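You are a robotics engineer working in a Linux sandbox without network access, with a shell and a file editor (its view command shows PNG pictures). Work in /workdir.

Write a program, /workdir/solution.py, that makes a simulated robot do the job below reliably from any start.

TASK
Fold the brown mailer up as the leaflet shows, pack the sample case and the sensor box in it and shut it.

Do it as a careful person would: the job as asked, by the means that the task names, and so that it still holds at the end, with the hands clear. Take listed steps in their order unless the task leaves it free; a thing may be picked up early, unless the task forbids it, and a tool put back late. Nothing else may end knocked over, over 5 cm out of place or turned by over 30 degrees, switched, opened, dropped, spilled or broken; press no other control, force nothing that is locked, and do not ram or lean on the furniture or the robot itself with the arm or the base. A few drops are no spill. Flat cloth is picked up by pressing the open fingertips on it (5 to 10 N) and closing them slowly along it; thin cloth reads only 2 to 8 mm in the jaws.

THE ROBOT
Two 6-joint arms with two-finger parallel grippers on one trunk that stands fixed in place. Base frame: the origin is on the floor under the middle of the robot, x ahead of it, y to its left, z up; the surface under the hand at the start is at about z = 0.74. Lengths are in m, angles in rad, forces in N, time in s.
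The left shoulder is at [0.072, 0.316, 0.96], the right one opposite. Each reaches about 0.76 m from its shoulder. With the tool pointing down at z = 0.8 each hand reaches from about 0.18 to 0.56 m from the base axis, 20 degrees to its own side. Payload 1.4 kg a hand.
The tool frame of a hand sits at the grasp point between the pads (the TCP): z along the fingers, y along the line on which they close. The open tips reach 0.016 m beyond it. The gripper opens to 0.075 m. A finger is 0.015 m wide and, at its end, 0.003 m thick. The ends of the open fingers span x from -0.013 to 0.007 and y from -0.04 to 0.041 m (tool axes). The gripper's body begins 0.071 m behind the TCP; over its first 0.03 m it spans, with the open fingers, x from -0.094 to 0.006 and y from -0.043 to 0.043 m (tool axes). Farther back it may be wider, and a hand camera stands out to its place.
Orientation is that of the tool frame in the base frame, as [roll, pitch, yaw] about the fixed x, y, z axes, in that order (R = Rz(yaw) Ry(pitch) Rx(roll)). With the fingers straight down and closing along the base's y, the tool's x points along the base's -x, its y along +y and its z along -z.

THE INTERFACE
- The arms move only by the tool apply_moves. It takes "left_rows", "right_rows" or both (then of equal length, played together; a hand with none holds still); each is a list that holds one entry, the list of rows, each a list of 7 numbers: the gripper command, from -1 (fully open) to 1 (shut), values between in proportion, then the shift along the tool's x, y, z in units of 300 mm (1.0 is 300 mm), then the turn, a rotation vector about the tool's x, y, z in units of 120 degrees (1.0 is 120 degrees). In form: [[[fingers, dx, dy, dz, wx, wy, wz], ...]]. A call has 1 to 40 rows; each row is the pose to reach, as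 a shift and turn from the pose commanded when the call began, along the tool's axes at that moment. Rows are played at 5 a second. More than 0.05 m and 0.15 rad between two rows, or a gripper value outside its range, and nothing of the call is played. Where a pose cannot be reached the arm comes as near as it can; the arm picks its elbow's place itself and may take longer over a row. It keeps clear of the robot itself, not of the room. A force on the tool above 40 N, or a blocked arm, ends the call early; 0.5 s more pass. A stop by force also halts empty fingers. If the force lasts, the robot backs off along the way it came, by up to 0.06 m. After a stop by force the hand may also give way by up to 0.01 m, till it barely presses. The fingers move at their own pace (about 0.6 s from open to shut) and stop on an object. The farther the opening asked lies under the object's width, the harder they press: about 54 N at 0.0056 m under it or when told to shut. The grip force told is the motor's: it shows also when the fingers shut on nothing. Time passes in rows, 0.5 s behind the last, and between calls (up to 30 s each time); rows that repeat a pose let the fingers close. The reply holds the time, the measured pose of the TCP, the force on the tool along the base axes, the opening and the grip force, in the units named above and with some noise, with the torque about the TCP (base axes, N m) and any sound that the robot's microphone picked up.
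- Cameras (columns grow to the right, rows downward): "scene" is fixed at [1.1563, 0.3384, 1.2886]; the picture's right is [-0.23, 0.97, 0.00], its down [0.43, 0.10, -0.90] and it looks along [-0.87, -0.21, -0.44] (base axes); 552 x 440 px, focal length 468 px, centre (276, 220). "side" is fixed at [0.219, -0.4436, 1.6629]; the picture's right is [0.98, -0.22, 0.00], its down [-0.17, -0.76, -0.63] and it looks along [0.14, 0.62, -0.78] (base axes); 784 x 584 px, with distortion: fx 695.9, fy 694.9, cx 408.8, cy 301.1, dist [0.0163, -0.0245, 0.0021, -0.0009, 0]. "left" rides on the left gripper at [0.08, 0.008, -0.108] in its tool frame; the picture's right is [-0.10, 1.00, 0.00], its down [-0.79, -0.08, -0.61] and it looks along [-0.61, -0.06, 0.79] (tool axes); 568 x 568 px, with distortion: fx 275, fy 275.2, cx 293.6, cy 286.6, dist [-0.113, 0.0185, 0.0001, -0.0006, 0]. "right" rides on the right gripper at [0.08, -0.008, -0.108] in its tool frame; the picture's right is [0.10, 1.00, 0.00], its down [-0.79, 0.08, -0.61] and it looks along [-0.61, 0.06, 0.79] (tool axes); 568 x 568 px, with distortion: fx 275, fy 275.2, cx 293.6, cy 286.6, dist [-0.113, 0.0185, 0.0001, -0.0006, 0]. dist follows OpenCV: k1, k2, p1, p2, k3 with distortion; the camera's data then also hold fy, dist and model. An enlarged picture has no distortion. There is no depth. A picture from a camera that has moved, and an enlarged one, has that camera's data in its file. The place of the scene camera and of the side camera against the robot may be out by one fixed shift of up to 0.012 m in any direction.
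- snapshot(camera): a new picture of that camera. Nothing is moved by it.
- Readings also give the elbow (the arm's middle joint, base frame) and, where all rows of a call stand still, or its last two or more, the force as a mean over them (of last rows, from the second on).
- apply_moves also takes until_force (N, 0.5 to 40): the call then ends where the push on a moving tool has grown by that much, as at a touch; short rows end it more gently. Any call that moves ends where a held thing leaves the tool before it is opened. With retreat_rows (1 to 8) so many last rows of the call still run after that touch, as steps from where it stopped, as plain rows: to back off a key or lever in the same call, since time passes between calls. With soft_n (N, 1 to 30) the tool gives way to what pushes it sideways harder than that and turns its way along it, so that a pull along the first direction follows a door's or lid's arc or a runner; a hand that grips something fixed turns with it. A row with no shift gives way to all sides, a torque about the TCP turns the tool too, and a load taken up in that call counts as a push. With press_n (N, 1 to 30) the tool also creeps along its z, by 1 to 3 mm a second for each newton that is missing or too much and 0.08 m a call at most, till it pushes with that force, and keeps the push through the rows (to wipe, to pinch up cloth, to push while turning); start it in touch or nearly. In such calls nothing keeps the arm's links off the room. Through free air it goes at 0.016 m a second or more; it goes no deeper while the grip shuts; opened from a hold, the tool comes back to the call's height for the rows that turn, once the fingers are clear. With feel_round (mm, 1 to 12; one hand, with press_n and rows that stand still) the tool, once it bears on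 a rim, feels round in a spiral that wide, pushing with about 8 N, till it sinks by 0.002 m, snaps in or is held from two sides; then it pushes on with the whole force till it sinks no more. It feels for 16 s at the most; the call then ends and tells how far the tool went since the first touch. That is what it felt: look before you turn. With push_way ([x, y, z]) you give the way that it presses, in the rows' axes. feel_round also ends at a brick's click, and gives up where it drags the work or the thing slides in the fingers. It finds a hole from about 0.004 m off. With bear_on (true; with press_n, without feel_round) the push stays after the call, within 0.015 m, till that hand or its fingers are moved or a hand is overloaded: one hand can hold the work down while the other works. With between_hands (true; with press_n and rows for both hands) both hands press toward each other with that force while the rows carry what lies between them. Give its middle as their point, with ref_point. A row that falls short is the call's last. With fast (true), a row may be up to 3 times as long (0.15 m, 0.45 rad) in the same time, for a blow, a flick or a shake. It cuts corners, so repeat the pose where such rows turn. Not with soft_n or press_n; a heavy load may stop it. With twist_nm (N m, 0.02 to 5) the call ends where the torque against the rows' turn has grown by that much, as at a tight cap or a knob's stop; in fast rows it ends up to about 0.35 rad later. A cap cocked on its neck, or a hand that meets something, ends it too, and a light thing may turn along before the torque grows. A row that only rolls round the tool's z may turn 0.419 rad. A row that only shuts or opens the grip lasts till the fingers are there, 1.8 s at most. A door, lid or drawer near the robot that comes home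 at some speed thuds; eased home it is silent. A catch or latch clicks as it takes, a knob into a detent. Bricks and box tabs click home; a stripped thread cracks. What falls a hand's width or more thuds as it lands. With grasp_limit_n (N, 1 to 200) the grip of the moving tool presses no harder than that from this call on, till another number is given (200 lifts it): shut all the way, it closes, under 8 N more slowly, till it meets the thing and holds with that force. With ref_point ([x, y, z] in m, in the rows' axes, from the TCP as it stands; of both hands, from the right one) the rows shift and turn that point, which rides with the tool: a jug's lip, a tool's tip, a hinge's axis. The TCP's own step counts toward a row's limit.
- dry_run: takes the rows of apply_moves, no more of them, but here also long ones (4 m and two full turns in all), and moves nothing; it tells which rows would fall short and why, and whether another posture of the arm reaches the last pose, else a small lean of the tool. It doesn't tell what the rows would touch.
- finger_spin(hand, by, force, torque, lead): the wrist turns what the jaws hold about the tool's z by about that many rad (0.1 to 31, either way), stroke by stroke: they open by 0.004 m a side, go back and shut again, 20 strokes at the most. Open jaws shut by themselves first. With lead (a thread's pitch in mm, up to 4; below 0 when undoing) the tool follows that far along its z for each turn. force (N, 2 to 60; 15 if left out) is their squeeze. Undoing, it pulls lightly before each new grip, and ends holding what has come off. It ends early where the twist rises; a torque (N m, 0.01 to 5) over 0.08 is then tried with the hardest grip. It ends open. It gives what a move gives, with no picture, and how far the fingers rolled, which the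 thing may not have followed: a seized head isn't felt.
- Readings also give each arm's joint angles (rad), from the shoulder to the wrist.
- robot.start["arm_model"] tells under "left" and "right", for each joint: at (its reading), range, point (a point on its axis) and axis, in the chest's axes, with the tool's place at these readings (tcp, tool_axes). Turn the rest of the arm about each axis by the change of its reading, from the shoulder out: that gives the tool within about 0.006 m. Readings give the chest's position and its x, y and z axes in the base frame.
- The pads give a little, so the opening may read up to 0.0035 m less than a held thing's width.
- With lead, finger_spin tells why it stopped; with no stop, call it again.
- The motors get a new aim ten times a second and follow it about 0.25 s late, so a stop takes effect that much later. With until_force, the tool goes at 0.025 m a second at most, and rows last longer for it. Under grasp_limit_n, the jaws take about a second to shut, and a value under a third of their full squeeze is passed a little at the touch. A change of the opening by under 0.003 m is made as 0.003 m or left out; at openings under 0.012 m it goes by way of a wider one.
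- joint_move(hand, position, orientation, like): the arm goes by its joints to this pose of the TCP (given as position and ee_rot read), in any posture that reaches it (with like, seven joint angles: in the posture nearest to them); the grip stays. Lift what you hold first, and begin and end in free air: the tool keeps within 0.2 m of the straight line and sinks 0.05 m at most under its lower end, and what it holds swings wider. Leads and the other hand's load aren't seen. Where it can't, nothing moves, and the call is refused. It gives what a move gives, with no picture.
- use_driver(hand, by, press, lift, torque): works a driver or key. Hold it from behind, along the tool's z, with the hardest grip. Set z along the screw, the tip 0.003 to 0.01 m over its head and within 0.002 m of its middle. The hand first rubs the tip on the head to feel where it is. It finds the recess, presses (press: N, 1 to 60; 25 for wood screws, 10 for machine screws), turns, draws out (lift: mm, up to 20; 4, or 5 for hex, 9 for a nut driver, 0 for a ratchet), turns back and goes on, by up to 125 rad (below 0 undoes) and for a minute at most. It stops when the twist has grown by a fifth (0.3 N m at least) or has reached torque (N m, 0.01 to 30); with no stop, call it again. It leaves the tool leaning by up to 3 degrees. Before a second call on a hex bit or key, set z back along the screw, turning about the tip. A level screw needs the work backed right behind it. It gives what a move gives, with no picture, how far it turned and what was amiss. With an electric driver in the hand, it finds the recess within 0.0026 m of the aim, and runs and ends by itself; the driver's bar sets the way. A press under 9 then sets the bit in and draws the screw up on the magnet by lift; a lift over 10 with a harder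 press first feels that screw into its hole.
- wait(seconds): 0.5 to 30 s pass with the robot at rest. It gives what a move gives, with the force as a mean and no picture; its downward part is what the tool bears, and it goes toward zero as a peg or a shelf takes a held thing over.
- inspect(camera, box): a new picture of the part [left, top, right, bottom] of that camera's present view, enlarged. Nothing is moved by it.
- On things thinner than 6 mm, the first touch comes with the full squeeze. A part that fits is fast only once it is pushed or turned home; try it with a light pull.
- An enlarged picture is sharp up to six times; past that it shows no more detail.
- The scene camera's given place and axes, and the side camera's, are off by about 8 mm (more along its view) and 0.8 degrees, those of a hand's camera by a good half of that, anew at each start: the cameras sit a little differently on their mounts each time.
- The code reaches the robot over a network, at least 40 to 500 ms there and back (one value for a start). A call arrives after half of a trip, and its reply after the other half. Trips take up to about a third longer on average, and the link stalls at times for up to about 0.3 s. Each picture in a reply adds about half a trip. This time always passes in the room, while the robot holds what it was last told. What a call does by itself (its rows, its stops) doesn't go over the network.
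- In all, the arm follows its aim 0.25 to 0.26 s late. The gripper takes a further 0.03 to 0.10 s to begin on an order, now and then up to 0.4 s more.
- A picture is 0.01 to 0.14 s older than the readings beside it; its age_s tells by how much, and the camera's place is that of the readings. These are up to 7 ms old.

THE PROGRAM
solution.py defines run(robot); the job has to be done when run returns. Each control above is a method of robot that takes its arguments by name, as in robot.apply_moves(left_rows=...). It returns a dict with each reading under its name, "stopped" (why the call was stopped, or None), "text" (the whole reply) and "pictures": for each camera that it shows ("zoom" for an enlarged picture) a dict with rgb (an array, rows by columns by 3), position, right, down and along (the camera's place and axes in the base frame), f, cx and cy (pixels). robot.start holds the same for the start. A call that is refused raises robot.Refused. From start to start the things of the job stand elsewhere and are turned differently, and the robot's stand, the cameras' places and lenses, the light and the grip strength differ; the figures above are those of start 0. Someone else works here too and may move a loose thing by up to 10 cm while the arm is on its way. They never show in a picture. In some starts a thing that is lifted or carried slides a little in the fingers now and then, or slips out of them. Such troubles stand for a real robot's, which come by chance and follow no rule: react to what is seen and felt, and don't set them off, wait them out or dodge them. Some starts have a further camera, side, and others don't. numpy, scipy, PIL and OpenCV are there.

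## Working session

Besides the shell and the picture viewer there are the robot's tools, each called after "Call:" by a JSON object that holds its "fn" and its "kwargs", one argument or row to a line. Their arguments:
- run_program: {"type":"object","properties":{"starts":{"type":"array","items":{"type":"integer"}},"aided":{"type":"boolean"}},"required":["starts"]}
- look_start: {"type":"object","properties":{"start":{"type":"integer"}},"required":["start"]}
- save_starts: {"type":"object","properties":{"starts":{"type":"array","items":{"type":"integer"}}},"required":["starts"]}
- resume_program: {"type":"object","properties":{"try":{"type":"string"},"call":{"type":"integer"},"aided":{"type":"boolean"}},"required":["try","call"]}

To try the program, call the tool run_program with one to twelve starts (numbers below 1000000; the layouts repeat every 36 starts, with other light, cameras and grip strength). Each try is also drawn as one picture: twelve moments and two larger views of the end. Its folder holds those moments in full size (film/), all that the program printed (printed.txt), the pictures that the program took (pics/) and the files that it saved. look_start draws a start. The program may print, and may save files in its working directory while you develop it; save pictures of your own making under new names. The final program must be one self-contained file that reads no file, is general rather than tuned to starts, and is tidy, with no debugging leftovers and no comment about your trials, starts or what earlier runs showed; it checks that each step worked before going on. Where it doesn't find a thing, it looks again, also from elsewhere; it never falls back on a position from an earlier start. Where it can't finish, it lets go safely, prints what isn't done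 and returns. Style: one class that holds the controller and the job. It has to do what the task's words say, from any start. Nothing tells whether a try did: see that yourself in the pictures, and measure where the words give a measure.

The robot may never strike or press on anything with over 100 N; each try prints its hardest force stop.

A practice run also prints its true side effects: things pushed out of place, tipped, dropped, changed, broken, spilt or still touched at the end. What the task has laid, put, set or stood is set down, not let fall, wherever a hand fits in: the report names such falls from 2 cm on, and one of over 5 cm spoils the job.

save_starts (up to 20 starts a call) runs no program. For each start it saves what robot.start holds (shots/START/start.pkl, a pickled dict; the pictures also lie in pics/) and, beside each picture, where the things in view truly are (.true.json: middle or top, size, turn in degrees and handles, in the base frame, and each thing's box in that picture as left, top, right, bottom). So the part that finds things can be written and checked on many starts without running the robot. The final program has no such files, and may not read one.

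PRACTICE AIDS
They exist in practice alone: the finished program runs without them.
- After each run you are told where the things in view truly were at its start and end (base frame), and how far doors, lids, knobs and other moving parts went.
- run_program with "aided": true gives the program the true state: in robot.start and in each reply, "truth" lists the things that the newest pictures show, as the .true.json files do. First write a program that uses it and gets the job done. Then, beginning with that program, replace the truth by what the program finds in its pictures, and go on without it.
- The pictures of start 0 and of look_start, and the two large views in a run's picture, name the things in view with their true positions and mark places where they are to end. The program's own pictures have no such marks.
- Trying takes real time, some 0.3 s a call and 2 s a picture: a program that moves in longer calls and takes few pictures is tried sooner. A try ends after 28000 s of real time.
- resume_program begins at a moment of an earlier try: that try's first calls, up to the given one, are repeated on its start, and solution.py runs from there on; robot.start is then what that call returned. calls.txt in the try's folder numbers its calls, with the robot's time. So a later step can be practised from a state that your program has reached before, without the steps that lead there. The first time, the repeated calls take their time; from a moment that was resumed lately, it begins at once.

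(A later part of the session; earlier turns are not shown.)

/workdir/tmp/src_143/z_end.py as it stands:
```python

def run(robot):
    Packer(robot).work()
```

```bash
cd /workdir; ls; cat dev/exp.py | head -60; cat dev/mk.sh; cat dev/final.sh; wc -l src/*.py
```

```text
__pycache__
dev
old
pics
runs
shots
solution.py
src
start0
tmp
INJECT={'crease_blank':int(RNG.integers(1,75)),'fold_tray':int(RNG.integers(1,150)),'pack':int(RNG.integers(1,24)),'shut':int(RNG.integers(1,70))}
# usage: sh dev/mk.sh "run/checkpoint" "stage()" ...
F=$1; shift
(echo "import os; os.environ['OMP_NUM_THREADS']=os.environ['OPENBLAS_NUM_THREADS']='1'"; cat src/[a-y]_*.py src/z_end.py dev/harness.py dev/exp.py) > solution.py
python3 - "$F" "$@" >> solution.py <<'Q'
import sys; print('FROM=%r; STAGES=%r'%(sys.argv[1],sys.argv[2:]))
Q
python3 -m py_compile solution.py
[ -n "$F" ] && python3 -c "import pickle;print('resume at call',pickle.load(open('/workdir/runs/$F.pkl','rb'))['n'])"
true
python3 - <<'Q'
import glob,re
parts=[''.join(l for l in open(f) if not re.match(r'\s*self\.(note|rep|peek|tell|mishap)\b',l)).strip('\n') for f in sorted(glob.glob('/workdir/src/[a-z]_*.py'))]
text=parts[0]
for p in parts[1:]: text+=('\n\n' if p.startswith(' ') else '\n\n\n')+p
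open('/workdir/solution.py','w').write(text+'\n')
Q
python3 -m py_compile solution.py && wc -l solution.py
   357 src/a_base.py
   284 src/b_see.py
   510 src/c_ctl.py
   320 src/d_job.py
   294 src/e_fold.py
   289 src/e_walls.py
   144 src/f_pack.py
   184 src/g_shut.py
     3 src/z_end.py
  2385 total
```

```bash
cd /workdir; cat src/a_base.py src/b_see.py
```

```text
"""Fold the brown mailer, pack the sample case and the sensor box in it, and shut it.

Lengths are in mm and z counts from the table top. Hinge angles, yaws and leans are in degrees.
The mailer's frame lies in the middle of its floor, x to the right and y toward the lid.
A side s is +1 for the right hand or the mailer's right half, and -1 for the left.
"""
import contextlib
import itertools
import operator
import re

import cv2
import numpy as np

RIGHT, LEFT = 1, -1
SIDES = (RIGHT, LEFT)
NAME = {RIGHT: 'right', LEFT: 'left'}
TABLE = 740.0
X, Y, Z = np.eye(3)
by_score = operator.itemgetter(0)


# ---------------------------------------------------------------- poses

def unit(v):
    v = np.asarray(v, float)
    return v / np.linalg.norm(v, axis=-1, keepdims=True)


def spin(vector):
    """Rotation matrix of a rotation vector (rad)."""
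    return cv2.Rodrigues(np.asarray(vector, float))[0]


def about(axis, degrees):
    return spin(np.radians(degrees) * np.asarray(axis, float))


def spin_of(R):
    """Rotation vector (rad) of a rotation matrix."""
    v = np.array([R[2, 1] - R[1, 2], R[0, 2] - R[2, 0], R[1, 0] - R[0, 1]]) / 2
    return v if np.trace(R) > 2.999999 else cv2.Rodrigues(np.ascontiguousarray(R))[0].ravel()


def pose(R=np.eye(3), p=(0, 0, 0)):
    T = np.eye(4)
    T[:3, :3], T[:3, 3] = R, p
    return T


def planar(x, y, yaw, z=0):
    return pose(about(Z, yaw), (x, y, z))


def flat(T):
    """The x, y and yaw of a pose."""
    return np.r_[T[:2, 3], np.degrees(np.arctan2(T[1, 0], T[0, 0]))]


def carried(T, points):
    return np.asarray(points, float) @ T[:3, :3].T + T[:3, 3]


def between(A, B):
    """Shift and rotation vector from pose A to pose B, in A's axes."""
    return np.r_[A[:3, :3].T @ (B[:3, 3] - A[:3, 3]), spin_of(A[:3, :3].T @ B[:3, :3])]


def stepped(T, step):
    return T @ pose(spin(step[3:]), step[:3])


def frame(z, x):
    """Tool axes with the fingers along z and the camera's side as near to x as can be."""
    z = unit(z)
    x = unit(np.asarray(x, float) - z * (z @ np.asarray(x)))
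    return np.column_stack([x, np.cross(z, x), z])


def lean(camera, to_x=0, to_y=0):
    """Tool axes for fingers that point down, with the wrist leaning toward +x and +y."""
    return frame(-np.r_[np.tan(np.radians([to_x, to_y])), 1], camera)


def polar(degrees):
    return np.array([np.cos(np.radians(degrees)), np.sin(np.radians(degrees))])


def grid(*ranges):
    return np.array(list(itertools.product(*ranges)), float)


def wrapped(degrees, period=360):
    return (degrees + period / 2) % period - period / 2


# ---------------------------------------------------------------- the arms

JOINT_LOW = np.array([-2.583, -1.536, 0.035, -1.536, 0.035, -2.059])
JOINT_HIGH = np.array([3.019, 2.059, 3.054, 1.536, 3.107, 2.059])
JOINT_ZERO = np.array([0, 0, np.pi / 2, 0, np.pi / 2, 0])
JOINT_POINTS = np.array([[0, 0, 0], [20, 0, 0], [20, 0, 264], [265, 0, 324], [339, 0, 324], [339, 0, 324]])
SHOULDER = {s: np.array([60, -300 * s, 960 - TABLE]) for s in SIDES}
STIFFNESS = np.array([80, 80, 80, 10, 10, 10.0])
FRICTION = np.radians([0.28, 1.25, 0.85, 0.7, 0.75, 0.68])
OPEN = 75.0
TIP = np.array([0, 0, 16.0])

# What the motors do not read, as mean and spread: joint offsets, sag per N m, backlash, shift and
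# turn of the shoulder, link lengths, shift and turn of the camera on its mount.
FLAW_MEAN = np.r_[0, 0.015, 0, 0.02, 0, 0, 0, 0.0003, 0.0002, 0.01, 0.006, 0,
                  np.radians([0.19, 0.08, 0.05, 0.08, 0.15, 0.12]), 5, 0, -4, 0, -0.016, 0, -2, -1, -3, 0, np.zeros(6)]
FLAW_SPREAD = np.r_[0.012, 0.015, 0.015, 0.045, 0.04, 0.05, 1e-5, 6e-4, 6e-4, 0.002, 0.002, 1e-5,
                    [7e-4] * 6, 20, 15, 10, [0.005] * 3, [2.5] * 4, 3.2, 3.2, 6, [0.006] * 3]


def forward(s, q):
    """Tool pose, and the point and axis of each joint, at joint angles q."""
    T, points, axes = pose(p=SHOULDER[s]), [], []
    for point, axis, angle in zip(JOINT_POINTS, (s * Z, Y, Y, Y, -s * Z, s * X), q - JOINT_ZERO):
        points.append(carried(T, point))
        axes.append(T[:3, :3] @ axis)
        R = spin(axis * angle)
        T = T @ pose(R, point - R @ point)
    return T @ pose(np.column_stack([-Z, Y, X]), [505.3, 0, 280]), np.array(points), np.array(axes)


def inverse(s, T):
    """Joint angles for a tool pose, limits unheeded; beyond its reach the arm comes out nearly straight."""
    wrist = carried(T, [-44, 0, -166.3]) - SHOULDER[s]
    azimuth = np.arctan2(wrist[1], wrist[0])
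    R = spin(-azimuth * Z) @ T[:3, :3]
    swing, pitch = np.arcsin(np.clip(R[1, 2], -1, 1)), np.arctan2(-R[2, 2], R[0, 2])
    out, up = np.hypot(*wrist[:2]) - 20 - 74 * np.cos(pitch), wrist[2] + 74 * np.sin(pitch)
    span = min(np.hypot(out, up), 512)
    out, up = span * unit([out, up])
    upper = np.arctan2(out, up) - np.arccos(np.clip((264 ** 2 + span ** 2 - 245 ** 2 - 60 ** 2) / (528 * span), -1, 1))
    fore = np.arctan2(264 * np.cos(upper) - up, out - 264 * np.sin(upper)) + np.arctan2(60, 245)
    x = (spin(pitch * Y) @ spin(swing * Z)).T @ R[:, 0]
    return np.array([s * azimuth, upper, fore - upper + np.pi / 2, pitch - fore, np.pi / 2 - s * swing,
                     s * np.arctan2(x[1], -x[2])])


def leeway(q):
    """Distance (rad) of the joint angles from their limits, and of the elbow from straight."""
    return min((q - JOINT_LOW).min(), (JOINT_HIGH - q).min(), (q[2] - 0.5) / 2)


def limited(q, margin=0.01):
    return np.clip(q, JOINT_LOW + margin, JOINT_HIGH - margin)


def torques(points, axes, at, force):
    return np.cross(axes, at - points) @ force / 1000


def actual(s, flaws, q, heading, push):
    """Where the tool truly is when the motors read q, last went along `heading` and push with a force."""
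    T, points, axes = forward(s, q)
    masses = np.array([1.47, 0.98, 0.46, 0.35, 0.6])
    centres = np.array([points[1:3].mean(0), points[2:4].mean(0), points[4], points[4], carried(T, [-44, 0, -100])])
    levers = np.cross(axes[:, None], centres - points[:, None])[..., 2] * np.triu(np.ones((6, 6)))[:, 1:]
    load = -9.81e-3 * levers @ masses - torques(points, axes, T[:3, 3], push)
    T, points, axes = forward(s, q + flaws[:6] + flaws[6:12] * load - flaws[12:18] * heading)
    T[:3, 3] += flaws[24:28] @ np.vstack([unit(np.diff(points[1:5], axis=0)), axes[1]]) - SHOULDER[s]
    return pose(spin(flaws[21:24]), SHOULDER[s] + flaws[18:21]) @ T


HAND_BALLS = np.array([*np.linspace([-44, 0, -100, 29], [-44, 0, -180, 30], 5), [-86, 0, -98, 16],
                       *[[x, y, -76, 15] for x in (-84, -58, -32, -7) for y in (-30, -10, 10, 30)],
                       *np.linspace([0, 0, -124, 6], [64, 0, -124, 6], 5), [84, 0, -122, 18]])
FINGER_BALLS = np.array([[0, 1.5, 13, 3.5], [-4, 2, 4, 5], [-1, 4, -10, 7], [-18, 4, -10, 7], [-3, 7, -28, 9],
                         [-20, 7, -28, 9], [-37, 7, -28, 9], [-6, 12, -53, 13], [-30, 12, -53, 13],
                         [-55, 12, -53, 13], [-84, 12, -60, 13]])
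BEAM_BALLS = grid((50, 115), range(-360, 361, 40), [835 - TABLE], [50])
LINK_BALLS, WRIST_BALLS = 15, 20


def balls(s, q, gap):
    """The arm as balls (x, y, z, radius), from the shoulder to the fingers."""
    T, (_, shoulder, elbow, wrist, swivel, _), (_, pin, *_) = forward(s, q)
    ahead, neck = spin(pin * np.arctan2(60, 245)) @ unit(wrist - elbow), unit(swivel - wrist)
    over, out = np.cross(ahead, pin), np.cross(neck, pin)
    arm = [*np.linspace(np.r_[shoulder, 40], np.r_[elbow, 35], 7), np.r_[elbow + 18 * pin, 40],
           np.r_[elbow - 18 * pin, 40], np.r_[elbow + 55 * over + 40 * ahead, 42],
           *np.linspace(np.r_[elbow + 60 * over + 80 * ahead, 30], np.r_[wrist - 40 * ahead, 30], 5),
           np.r_[wrist + 8 * pin, 37], np.r_[wrist - 8 * pin, 37], np.r_[wrist + 20 * neck + 50 * out, 30],
           np.r_[swivel + 55 * out, 34], np.r_[swivel + 80 * out, 34]]
    finger = FINGER_BALLS + [0, gap / 2, 0, 0]
    hand = np.vstack([HAND_BALLS, finger, finger * [1, -1, 1, 1]])
    return np.vstack([arm, np.c_[carried(T, hand[:, :3]), hand[:, 3]]])


def apart(A, B):
    return np.linalg.norm(A[:, None, :3] - B[:, :3], axis=2) - A[:, 3:] - B[:, 3]


def from_body(s, arm):
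    """Room between an arm's wrist and hand and the robot's beam and its own upper arm."""
    outer = arm[LINK_BALLS:]
    d = np.c_[outer[:, 0] - 160, abs(outer[:, 1]) - 450, abs(outer[:, 2] + TABLE - 835) - 42]
    beam = np.linalg.norm(np.maximum(d, 0), axis=1) + np.minimum(d.max(1), 0) - outer[:, 3]
    own = np.vstack([arm[:5], np.r_[SHOULDER[s] - 70 * Z, 50], np.r_[SHOULDER[s] - 30 * Z, 50]])
    return min(beam.min(), apart(own, arm[WRIST_BALLS:]).min())


def from_table(T):
    """Room between the table and the body and camera of a hand at a tool pose."""
    return (carried(T, HAND_BALLS[:, :3])[:, 2] - HAND_BALLS[:, 3]).min()


def from_arm(A, B):
    """Room between two arms; the links must keep farther off than the hands."""
    room = apart(A, B)
    room[:LINK_BALLS] -= 30
    room[LINK_BALLS:, :LINK_BALLS] -= 30
    return room.min()


# ---------------------------------------------------------------- the mailer and its contents

def blank():
    """The panels as (parent, point on the hinge, direction away from it, outline), lying flat."""
    def whole(half):
        return half + [(-x, y) for x, y in half[::-1] if x]

    panels = {
        'floor': (None, (0, 0), (0, 1), whole([(108.3, -66.5), (108.3, 66.5)])),
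        'front': ('floor', (0, -66.5), (0, -1), whole([(105, -66.5), (105, -130), (10, -130), (7.2, -122.5),
                                                       (0, -119.5)])),
        'back': ('floor', (0, 66.5), (0, 1), whole([(105, 66.5), (105, 131.4)])),
        'lid': ('back', (0, 131.4), (0, 1), whole([(97, 131.4), (97, 261.3)])),
        'flap': ('lid', (0, 261.3), (0, 1), whole([(92.3, 261.3), (92.3, 299), (90.5, 308), (84, 316), (72, 319.5)]))}
    ear = [(105, 69), (163, 69.5), (167, 73.5), (167, 112), (141.5, 126), (105, 127.5)]
    inner = [(180, 63.3), (242, 60.3), (242, 47), (245, 46), (245, 24), (242, 23)]
    for s in SIDES:
        for name, parent, hinge, outline in (
                ('front ear', 'front', 105, [(x, -y) for x, y in ear]), ('back ear', 'back', 105, ear),
                ('outer', 'floor', 108.3, [(108.3, 67.3), (173.2, 67.3), (173.2, -67.3), (108.3, -67.3)]),
                ('ridge', ('outer', s), 173.2, [(173.2, 63.3), (180, 63.3), (180, -63.3), (173.2, -63.3)]),
                ('inner', ('ridge', s), 180, inner + [(x, -y) for x, y in inner[::-1]]),
                ('wing', 'lid', 97, [(97, 133), (117, 139.5), (135, 160), (152.5, 188), (152.5, 234.5), (97, 253.5)])):
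            panels[name, s] = (parent, (s * hinge, 0), (s, 0), [(s * x, y) for x, y in outline])
    return panels


CARD = 3.0
PANELS = blank()
HINGES = list(PANELS)[1:]
ITEMS = {'sample case': (120, 56, 15.0), 'sensor box': (100, 45, 20.0)}
BODIES = [*PANELS, *ITEMS]
# The scene is one vector: the mailer's x, y and yaw, its hinge angles, each item's x, y, yaw and z,
# and how far the mailer has tipped onto its lid.
SLOT = {'mailer': slice(0, 3), **{h: 3 + i for i, h in enumerate(HINGES)},
        **{item: slice(3 + len(HINGES) + 4 * i, 7 + len(HINGES) + 4 * i) for i, item in enumerate(ITEMS)},
        'tilt': -1}
SCENE_SIZE = 4 + len(HINGES) + 4 * len(ITEMS)


def folded(name, angles):
    """Pose of a panel in the mailer's frame at the given hinge angles (flat where none is given)."""
    parent = PANELS[name][0]
    return np.eye(4) if parent is None else folded(parent, angles) @ hinged(name, angles.get(name, 0))


def lineage(body):
    """A body and the panels that it hangs on."""
    return [body, *lineage(PANELS[body][0])] if body in HINGES else [body]


def side_wall(s, outer, fold):
    """Hinge angles of a side wall whose ridge and inner half are folded alike."""
    return {('outer', s): outer, ('ridge', s): fold, ('inner', s): fold}


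def hinged(name, angle):
    _, (x, y), (u, v), _ = PANELS[name]
    R, pivot = about((v, -u, 0), angle), np.array([x, y, CARD / 2])
    return pose(R, pivot - R @ pivot)


def placed(scene):
    """Poses of all bodies in the base frame."""
    poses = {'floor': planar(*scene[:3]) @ hinged('back', -scene[SLOT['tilt']])}
    for name in HINGES:
        poses[name] = poses[PANELS[name][0]] @ hinged(name, scene[SLOT[name]])
    return np.array([*poses.values(), *[planar(*scene[SLOT[item]]) for item in ITEMS]])


def solids():
    """Each body as a convex set of planes, and points along its edges (body, point, way, shift to the other face)."""
    planes, edges = np.tile([0, 0, 1, -1e3], (len(BODIES), 14, 1)), []

    def trace(body, corners, z, across):
        for a, b in zip(corners[:-1], corners[1:]):
            n = int(round(np.linalg.norm(b - a) / 5))
            edges.extend([body, *(a + (b - a) * (k + 0.5) / n), z, *unit(b - a), 0, across] for k in range(n))

    for body, name in enumerate(BODIES):
        if name in ITEMS:
            outline, height = np.array([[1, 1], [-1, 1], [-1, -1], [1, -1]]) * ITEMS[name][:2] / 2, ITEMS[name][2]
        else:
            outline, height = np.array(PANELS[name][3], float), CARD
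        hull = cv2.convexHull(outline.astype('f4'))[:, 0].astype(float)
        normals = unit((np.roll(hull, -1, 0) - hull) @ [[0, -1], [1, 0]])
        planes[body, :len(hull) + 2] = [[0, 0, -1, 0], [0, 0, 1, -height],
                                        *np.c_[normals, 0 * hull[:, 0], -(normals * hull).sum(1)]]
        for z in (0, height):
            trace(body, np.vstack([outline, outline[:1]]), z, height - 2 * z)
        if name in HINGES:
            _, point, away, _ = PANELS[name]
            trace(body, outline[abs((outline - point) @ away) < 0.1] + np.multiply(away, CARD / 2), CARD, -CARD)
    return planes, np.array(edges)


PLANES, EDGES = solids()
OUTLINE = EDGES[(EDGES[:, 0] < len(PANELS)) & (EDGES[:, 3] == 0), 1:4][::4]
FACES = [np.c_[outline, np.full(len(outline), CARD / 2)] for *_, outline in PANELS.values()]
PIVOT = np.array([0, 60, 0])
RIM = np.array([(s * x, y, s * u, v) for s in SIDES for x, y, u, v in (
    (40, -130, 0, -1), (85, -130, 0, -1), (220, -61, 0, -1), (245, -35, 1, 0), (245, 35, 1, 0), (220, 61, 0, 1),
    (152.5, 210, 1, 0), (92.3, 285, 1, 0), (55, 319.5, 0, 1))])
WINGS = [('wing', s) for s in SIDES]
TOP = ['lid', 'flap', *WINGS]
EARS = [(name, s) for s in SIDES for name in ('back ear', 'front ear')]
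SIDE_WALLS = [(name, s) for s in SIDES for name in ('outer', 'ridge', 'inner')]
TRAY = {'front': 89.3, 'back': 89.3, **dict.fromkeys(EARS, 89.6),
        **{(name, s): angle for s in SIDES for name, angle in (('outer', 89.6), ('ridge', 94), ('inner', 86))}}
# The ways in which the loose folds can come to rest, group by group. A lowered lid has its wings between the walls.
LIDS = [*itertools.product((0, 12), (0, 23, 45, 72), (0, 18, 36, 55)),
        *itertools.product((28, 38, 48, 58, 68), (45, 58, 72), [88]), (75, 90, 89), (90, 90, 89)]
FOLDS = [[{'back': angle, 'tilt': 0} for angle in range(0, 91, 18)] + [{'back': a, 'tilt': a} for a in (15, 25, 35)],
< truncated lines 333-382 >
...INTER_LINEAR, borderValue=border)
    return values.reshape(uv[1] + image.shape[2:])


def develop(picture, camera, arms, grey):
    """Add to a picture what is read from it: colours, where it shows card, and where no arm hides the view."""
    picture['light'] = cv2.GaussianBlur(picture['rgb'].astype('f4'), (0, 0), 0.7) + 40
    smooth = cv2.GaussianBlur(picture['light'], (0, 0), 1.0)
    picture['tint'] = tint = np.log(smooth[..., [0, 1]] / smooth[..., [1, 2]]) - grey
    glare = (smooth[..., 0] > 285) & (smooth[..., 2] < 270)
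    tint[glare, 0] = np.maximum(tint[glare, 0], 0.03)
    picture['card'] = np.clip((tint.sum(2) - 0.1) / 0.08, 0, 1) * (tint.min(2) > 0.02).astype('f4')
    rows, columns = (size // 3 for size in tint.shape[:2])
    lens = np.array([[picture['f'], 0, picture['cx']], [0, picture['fy'], picture['cy']], [0, 0, 1]])
    uv = (grid(range(rows), range(columns))[:, None, ::-1] + 0.5) * tint.shape[0] / rows - 0.5
    xy = cv2.undistortPoints(uv, lens, np.array(picture['dist'], float))[:, 0]
    sights, radii = (arms[:, :3] - camera[:3, 3]) @ camera[:3, :3], arms[:, 3] * 1.1 + 3.5
    tangents = (sights ** 2).sum(1) - radii ** 2
    hidden = unit(np.c_[xy, np.ones(len(xy))]) @ sights[tangents > 0].T > np.sqrt(tangents[tangents > 0])
    picture['clear'] = cv2.resize(1 - hidden.any(1).reshape(rows, columns).astype('f4'), tint.shape[1::-1])
    votes = picture['clear'] * (picture['card'] - 0.5)
    picture['votes'] = cv2.resize(votes, None, fx=0.25, fy=0.25, interpolation=cv2.INTER_AREA)


def likeness(views, scene):
    """By how much the part of the mailer's silhouette that lies on card outweighs the rest, in some views."""
    corners, total = np.vstack([carried(T, face) for T, face in zip(placed(scene), FACES)]), 0
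    for picture, camera in views:
        covered, points = np.zeros(picture['votes'].shape, 'u1'), (corners - camera[:3, 3]) @ camera[:3, :3]
        uv, first = (project(picture, points) - 1.5).clip(-9e3, 9e3).astype('i4'), 0
        for last in itertools.accumulate(map(len, FACES)):
            if points[first:last, 2].min() > 60:
                cv2.fillPoly(covered, [uv[first:last]], 1, shift=2)
            first = last
        total += picture['votes'][covered > 0].sum()
    return total / 6


def cast(poses, eye, points):
    """For rays from the eye through points: the share of the way to the first face hit, and that face's normal."""
    normals = PLANES[..., :3] @ poses[:, :3, :3].transpose(0, 2, 1)
    height = ((eye - poses[:, None, :3, 3]) * normals).sum(2) + PLANES[..., 3]
    rate = (normals.astype('f4') @ (points - eye).T.astype('f4')) + np.float32(1e-9)
    share = -height.astype('f4')[..., None] / rate
    enter = np.where(rate < 0, share, 0)
    first = enter.max(1)
    first[(first >= np.where(rate > 0, share, np.inf).min(1)) | (first <= 0)] = 99
    body, ray = first.argmin(0), np.arange(len(points))
    return first[body, ray], normals[body, enter[body, :, ray].argmax(1)], body


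def edge_points(edges, poses, shift=0):
    T = poses[edges[:, 0].astype(int)]
    return np.einsum('nij,nj->ni', T[:, :3, :3], edges[:, 1:4] + shift) + T[:, :3, 3]


def visible(picture, camera, scene):
    """The edge points that should show: their rows, pixels, normals, weights, and on which side no card lies."""
    poses, eye = placed(scene), camera[:3, 3]
    points = edge_points(EDGES, poses)
    keep = sample(picture['clear'], pixels(picture, camera, points)) > 0.99
    edges, points = EDGES[keep], points[keep]
    keep = (1 - cast(poses, eye, points)[0]) * np.linalg.norm(points - eye, axis=1) < 1.0
    edges, points = edges[keep], points[keep]
    uv = pixels(picture, camera, points)
    way, across = (edge_points(edges, poses, offset) - points for offset in (edges[:, 4:7], edges[:, 7:] * Z))
    along = pixels(picture, camera, points + way) - uv
    normal = unit(along + 1e-9) @ [[0, 1], [-1, 0]]
    aside = unit(np.cross(points - eye, way))
    aside *= 4 / ((pixels(picture, camera, points + aside) - uv) * normal).sum(1)[:, None]
    (near, face, body), (far, other, second) = cast(poses, eye, points - aside), cast(poses, eye, points + aside)
    rise = ((near[:, None] * (points - aside - eye) - far[:, None] * (points + aside - eye)) * face).sum(1)
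    differ = ((face * other).sum(1) < 0.93) | (abs(rise) > 5) | (np.maximum(near, far) == 99)
    band = abs(((pixels(picture, camera, points + across) - uv) * normal).sum(1))
    keep = differ & (np.minimum(near, far) < 99) & ((((points - eye) * across).sum(1) > 0) | (band > 4))
    bare = ((far == 99) | (second >= len(PANELS))) * 1 - ((near == 99) | (body >= len(PANELS)))
    weight = np.minimum(np.linalg.norm(along, axis=1) / 1.5, 1.5)
    return edges[keep], uv[keep], normal[keep], weight[keep], bare[keep]


def steps_across(picture, edges, uv, normal, bare, reach):
    """Strength and exact offset of the brightness steps along each edge point's normal."""
    offsets = np.arange(-reach - 5, reach + 6)
    line = uv[:, None] + offsets[:, None] * normal[:, None]
    along = (normal @ [[0, 2], [-2, 0]])[:, None]
    light = sum(sample(picture['light'], line + k * along, (40,) * 3) for k in (-1, 0, 1))
    card, clear = sample(picture['card'], line), sample(picture['clear'], line)
    step = np.linalg.norm((light[:, 2:] - light[:, :-2]) / (light[:, 2:] + light[:, :-2]), axis=2)
    before, here, after = step[:, 3:-5], step[:, 4:-4], step[:, 5:-3]
    strength = np.maximum(here - 0.02, 0) / (here + 0.04) * ((here >= before) & (here > after))
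    strength *= np.minimum(clear[:, 2:-8], clear[:, 8:-2]) > 0.99
    low, high, bare = card[:, :-10], card[:, 10:], bare[:, None]
    inside, outside = np.where(bare > 0, low, high), np.where(bare > 0, high, low)
    fits = np.where(bare, np.maximum(inside, card[:, 5:-5]) * (1 - 0.6 * outside), 0.8 * np.maximum(low, high))
    strength *= np.where(edges[:, :1] < len(PANELS), fits, 1)
    exact = offsets[5:-5] + np.clip((before - after) / (2 * (before + after - 2 * here) - 1e-9), -0.5, 0.5)
    return strength.astype('f4'), exact.astype('f4')


def align(slope, weight, strength, exact, starts, blurs, spent):
    """Pull many starts onto the steps found, coarse to fine; slope is pixels per unit of spread."""
    reach, rows, size = strength.shape[1] // 2, np.arange(len(slope)), slope.shape[1]
    squares = (slope[:, :, None] * slope[:, None]).reshape(len(slope), -1).astype('f4')

    def blurred(table, blur):
        return cv2.GaussianBlur(table, (0, 1), blur, borderType=cv2.BORDER_CONSTANT) * blur * 2.507

    def cells(z):
        return rows, np.clip(np.rint(z @ slope.T).astype(int) + reach, 0, 2 * reach)

    z = starts
    for blur in blurs:
        mass = blurred(strength, blur) + 1e-6
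        goal, trust = blurred(strength * exact, blur) / mass, weight[:, None] * mass / (mass + 0.3) / (1 + blur ** 2)
        for _ in range(2):
            at = cells(z)
            information = (trust[at].astype('f4') @ squares).reshape(-1, size, size) + np.eye(size)
            z = np.linalg.solve(information, ((trust[at] * goal[at]) @ slope - spent)[..., None])[..., 0]
    return z, np.minimum(mass[cells(z)], 0.8), information


def fit(picture, camera, scene, doubt):
    """Fit the scene's edges to a picture.

    The unknowns are a step of the camera and a change of the scene, with covariance `doubt`.
    Gives a score, the change, its covariance, and for each body how much of it showed and how well.
    """
    root, rng = np.linalg.cholesky(doubt), np.random.default_rng(0)
    z = np.zeros(len(doubt))
    for tries, blurs in ((96, (6, 3, 1.5)), (32, (3, 1.5)), (1, (1.5, 1.1))):
        change = root @ z
        edges, uv, normal, weight, bare = visible(picture, stepped(camera, change[:6]), scene + change[6:])
        if len(edges) < 20:
            return -1e3, 0 * z, doubt, np.zeros(len(BODIES)), np.zeros(len(BODIES))
        points, slope = edge_points(edges, placed(scene + change[6:])), []
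        for k, nudge in enumerate(np.diag(np.sqrt(np.diag(doubt)) * 1e-2)):
            moved = edge_points(edges, placed(scene + (change + nudge)[6:])) if k >= 6 else points
            shifted = pixels(picture, stepped(camera, (change + nudge)[:6]), moved)
            slope.append(((shifted - uv) * normal).sum(1) / nudge[k])
        slope = np.transpose(slope) @ root
        reach = int(np.clip(3 * np.percentile(np.linalg.norm(slope, axis=1), 95), 10, 70)) if tries > 1 else 8
        strength, exact = steps_across(picture, edges, uv, normal, bare, reach)
        starts = rng.normal(size=(tries, len(z))) * np.linspace(0, 1.5, tries)[:, None]
        if tries < 96:
            starts *= rng.random(starts.shape) < 0.15
        step, match, information = align(slope, weight, strength, exact, starts, blurs, z)
        score = (match - 0.25) @ weight - 0.5 * ((z + step) ** 2).sum(1)
        best = score.argmax()
        z = z + step[best]
    body = edges[:, 0].astype(int)
    weight = weight * np.where((bare == 0) & (body < len(PANELS)), 0.3, 1)
    shown = np.bincount(body, weight, len(BODIES))
    found = match[0] > np.where(body < len(PANELS), 0.2, 0.25)
    quality = np.bincount(body, weight * found, len(BODIES)) / np.maximum(shown, 1e-6)
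    return score[0], root @ z, root @ np.linalg.solve(information[0], root.T), shown, quality


def colours(picture, camera):
    """Add maps (0 to 1) of the colours that the items have, bright ones judged against the table."""
    red_green, green_blue = picture['tint'].transpose(2, 0, 1)
    light, card = picture['light'].mean(2), picture['card']
    spots = pixels(picture, camera, grid(range(300, 660, 15), range(-380, 460, 15), [0]))
    bare = sample(light, spots)[(sample(picture['clear'], spots) > 0.99) & (sample(card, spots) < 0.1)]
    bright = np.clip((light / (np.median(bare) if len(bare) > 20 else 120) - 1.3) / 0.15, 0, 1)
    maps = {'white': bright * (1 - card) * (red_green + green_blue > -0.15),
            'blue': (-red_green - green_blue - 0.15) / 0.1, 'red': (red_green - np.maximum(green_blue, 0) - 0.15) / 0.1,
            'green': (np.minimum(-red_green, 2 * green_blue + 0.03) - 0.03) / 0.05}
    picture.update({name: np.clip(image, 0, 1).astype('f4') for name, image in maps.items()})


def shade(views, colour, points):
    """How much of a colour the views show at the points, and how many views show each."""
    found = seen = 0
    for picture, camera in views:
        uv = pixels(picture, camera, points)
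        clear = sample(picture['clear'], uv)
        found, seen = found + clear * sample(picture[colour], uv), seen + clear
    return found, seen


TABLE_CELLS = grid(range(100, 900, 8), range(-720, 720, 8), [0]).reshape(100, 180, 3)


def table_cell(points):
    return (points[..., 1::-1] - TABLE_CELLS[0, 0, 1::-1]) / 8


def table_map(views, blank_pose):
    """For each cell, how far it lies inside the free table top; the blank and small things do not count."""
    (white, seen), (card, _) = (shade(views, colour, TABLE_CELLS) for colour in ('white', 'card'))
    covered = np.zeros(seen.shape, 'u1')
    cv2.fillConvexPoly(covered, cv2.convexHull(np.rint(table_cell(carried(blank_pose, OUTLINE))).astype('i4')), 1)
    card = card * (1 - cv2.dilate(covered, np.ones((9, 9), 'u1')))
    beyond = cv2.morphologyEx((white + card > 0.4 * seen - 0.01).astype('u1'), cv2.MORPH_CLOSE, np.ones((3, 3), 'u1'))
    _, labels, stats, _ = cv2.connectedComponentsWithStats(beyond)
    beyond &= stats[labels, cv2.CC_STAT_AREA] > 220
    return 8 * cv2.distanceTransform(1 - beyond, cv2.DIST_L2, 5)


def marks(thing, scene):
    """Points of a thing with the colour they should show (weight above 0) or should not."""
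    if thing == 'sample case':
        rim = np.vstack([grid((-54, 0, 54), (-22, 22), [15]), grid((-54, 0, 54), (-14, 14), [15])])
        return [(rim, 'blue', 0.6), (grid((15, 30, 45), (-12, 12), [19]), 'red', 0.4)]
    if thing == 'sensor box':
        ring = np.vstack([grid((-40, 0, 40), (-48, 48), [0]), grid((-76, 76), (-20, 20), [0])])
        return [(grid(range(-44, 45, 22), (-19, -8, 3), [20]), 'white', 0.7),
                (grid(range(-44, 45, 22), (13, 19), [20]), 'green', 0.5), (ring, 'white', -0.7)]
    if thing == 'blank':
        points = grid(range(-270, 271, 36), range(-160, 360, 36), [CARD / 2])
        off = np.array([from_things(np.r_[point, 0][None], placed(0 * scene))[:len(PANELS)].min() for point in points])
        return [(points[off <= 0], 'card', 1), (points[(off > 15) & (off < 60)], 'card', -1)]
    angles = {name: scene[SLOT[name]] for name in HINGES}
    points = []
    for name, (_, _, _, outline) in PANELS.items():
        corners = cv2.convexHull(np.array(outline, 'f4'))[:, 0]
        corners = corners - 7 * unit(corners - corners.mean(0))
        points.extend(carried(folded(name, angles), np.c_[corners, np.full(len(corners), CARD / 2)]))
    return [(np.array(points), 'card', 1)]


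def hunt(views, marked, middle, spread, table=None):
    """The x, y and yaw within `spread` of `middle` at which the marks fit the views best, and how well."""
    def score(places):
        cos, sin = polar(places[:, 2:])
        total = 0 if table is None else np.minimum(sample(table, table_cell(places[:, :2])) / 20 - 1, 0)
        for points, colour, weight in marked:
            x, y, z = points.T
            world = np.stack([places[:, :1] + cos * x - sin * y, places[:, 1:2] + sin * x + cos * y, z + 0 * cos], -1)
            found, seen = shade(views, colour, world.astype('f4'))
            total = total + weight * ((found + 0.03) / (seen + 0.1)).mean(1)
        return total

    rng = np.random.default_rng(0)
    places = middle + rng.uniform(-1, 1, (8000, 3)) * spread
    for size in (16, 9, 5, 2.5):
        best = places[np.argsort(-score(places))[:int(6 * size)]]
        scatter = rng.normal(size=(25 * len(best), 3)) * [size, size, size / 2]
        places = np.vstack([best, np.repeat(best, 25, 0) + scatter])
    scores = score(places)
    return places[scores.argmax()], scores.max()


def apex(picture, uv):
    """Pixel of the fingertip that is expected near uv, if it stands out against card."""
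    left, top = np.rint(uv).astype(int) - 32
    window = cv2.resize(picture['rgb'][top:top + 76, left:left + 64, 0], None, fx=4, fy=4,
                        interpolation=cv2.INTER_CUBIC)
    dark, light = np.percentile(window, [3, 75])
    _, labels = cv2.connectedComponents((window < (dark + light) / 2).astype('u1'))
    if light - dark < 70 or not labels[-1].any():
        return None
    finger = labels == np.bincount(labels[-1])[1:].argmax() + 1
    first = np.argmax(finger.sum(1) > 6)
    widths = finger[first:first + 48].sum(1) / 4
    if first == 0 or len(widths) < 48 or not (5 < widths[16] < 12 and 12 < widths[47] < 22):
        return None
    return np.array([left + (np.nonzero(finger[first:first + 8])[1].mean() + 0.5) / 4 - 0.5, top + first / 4 - 0.5])
```

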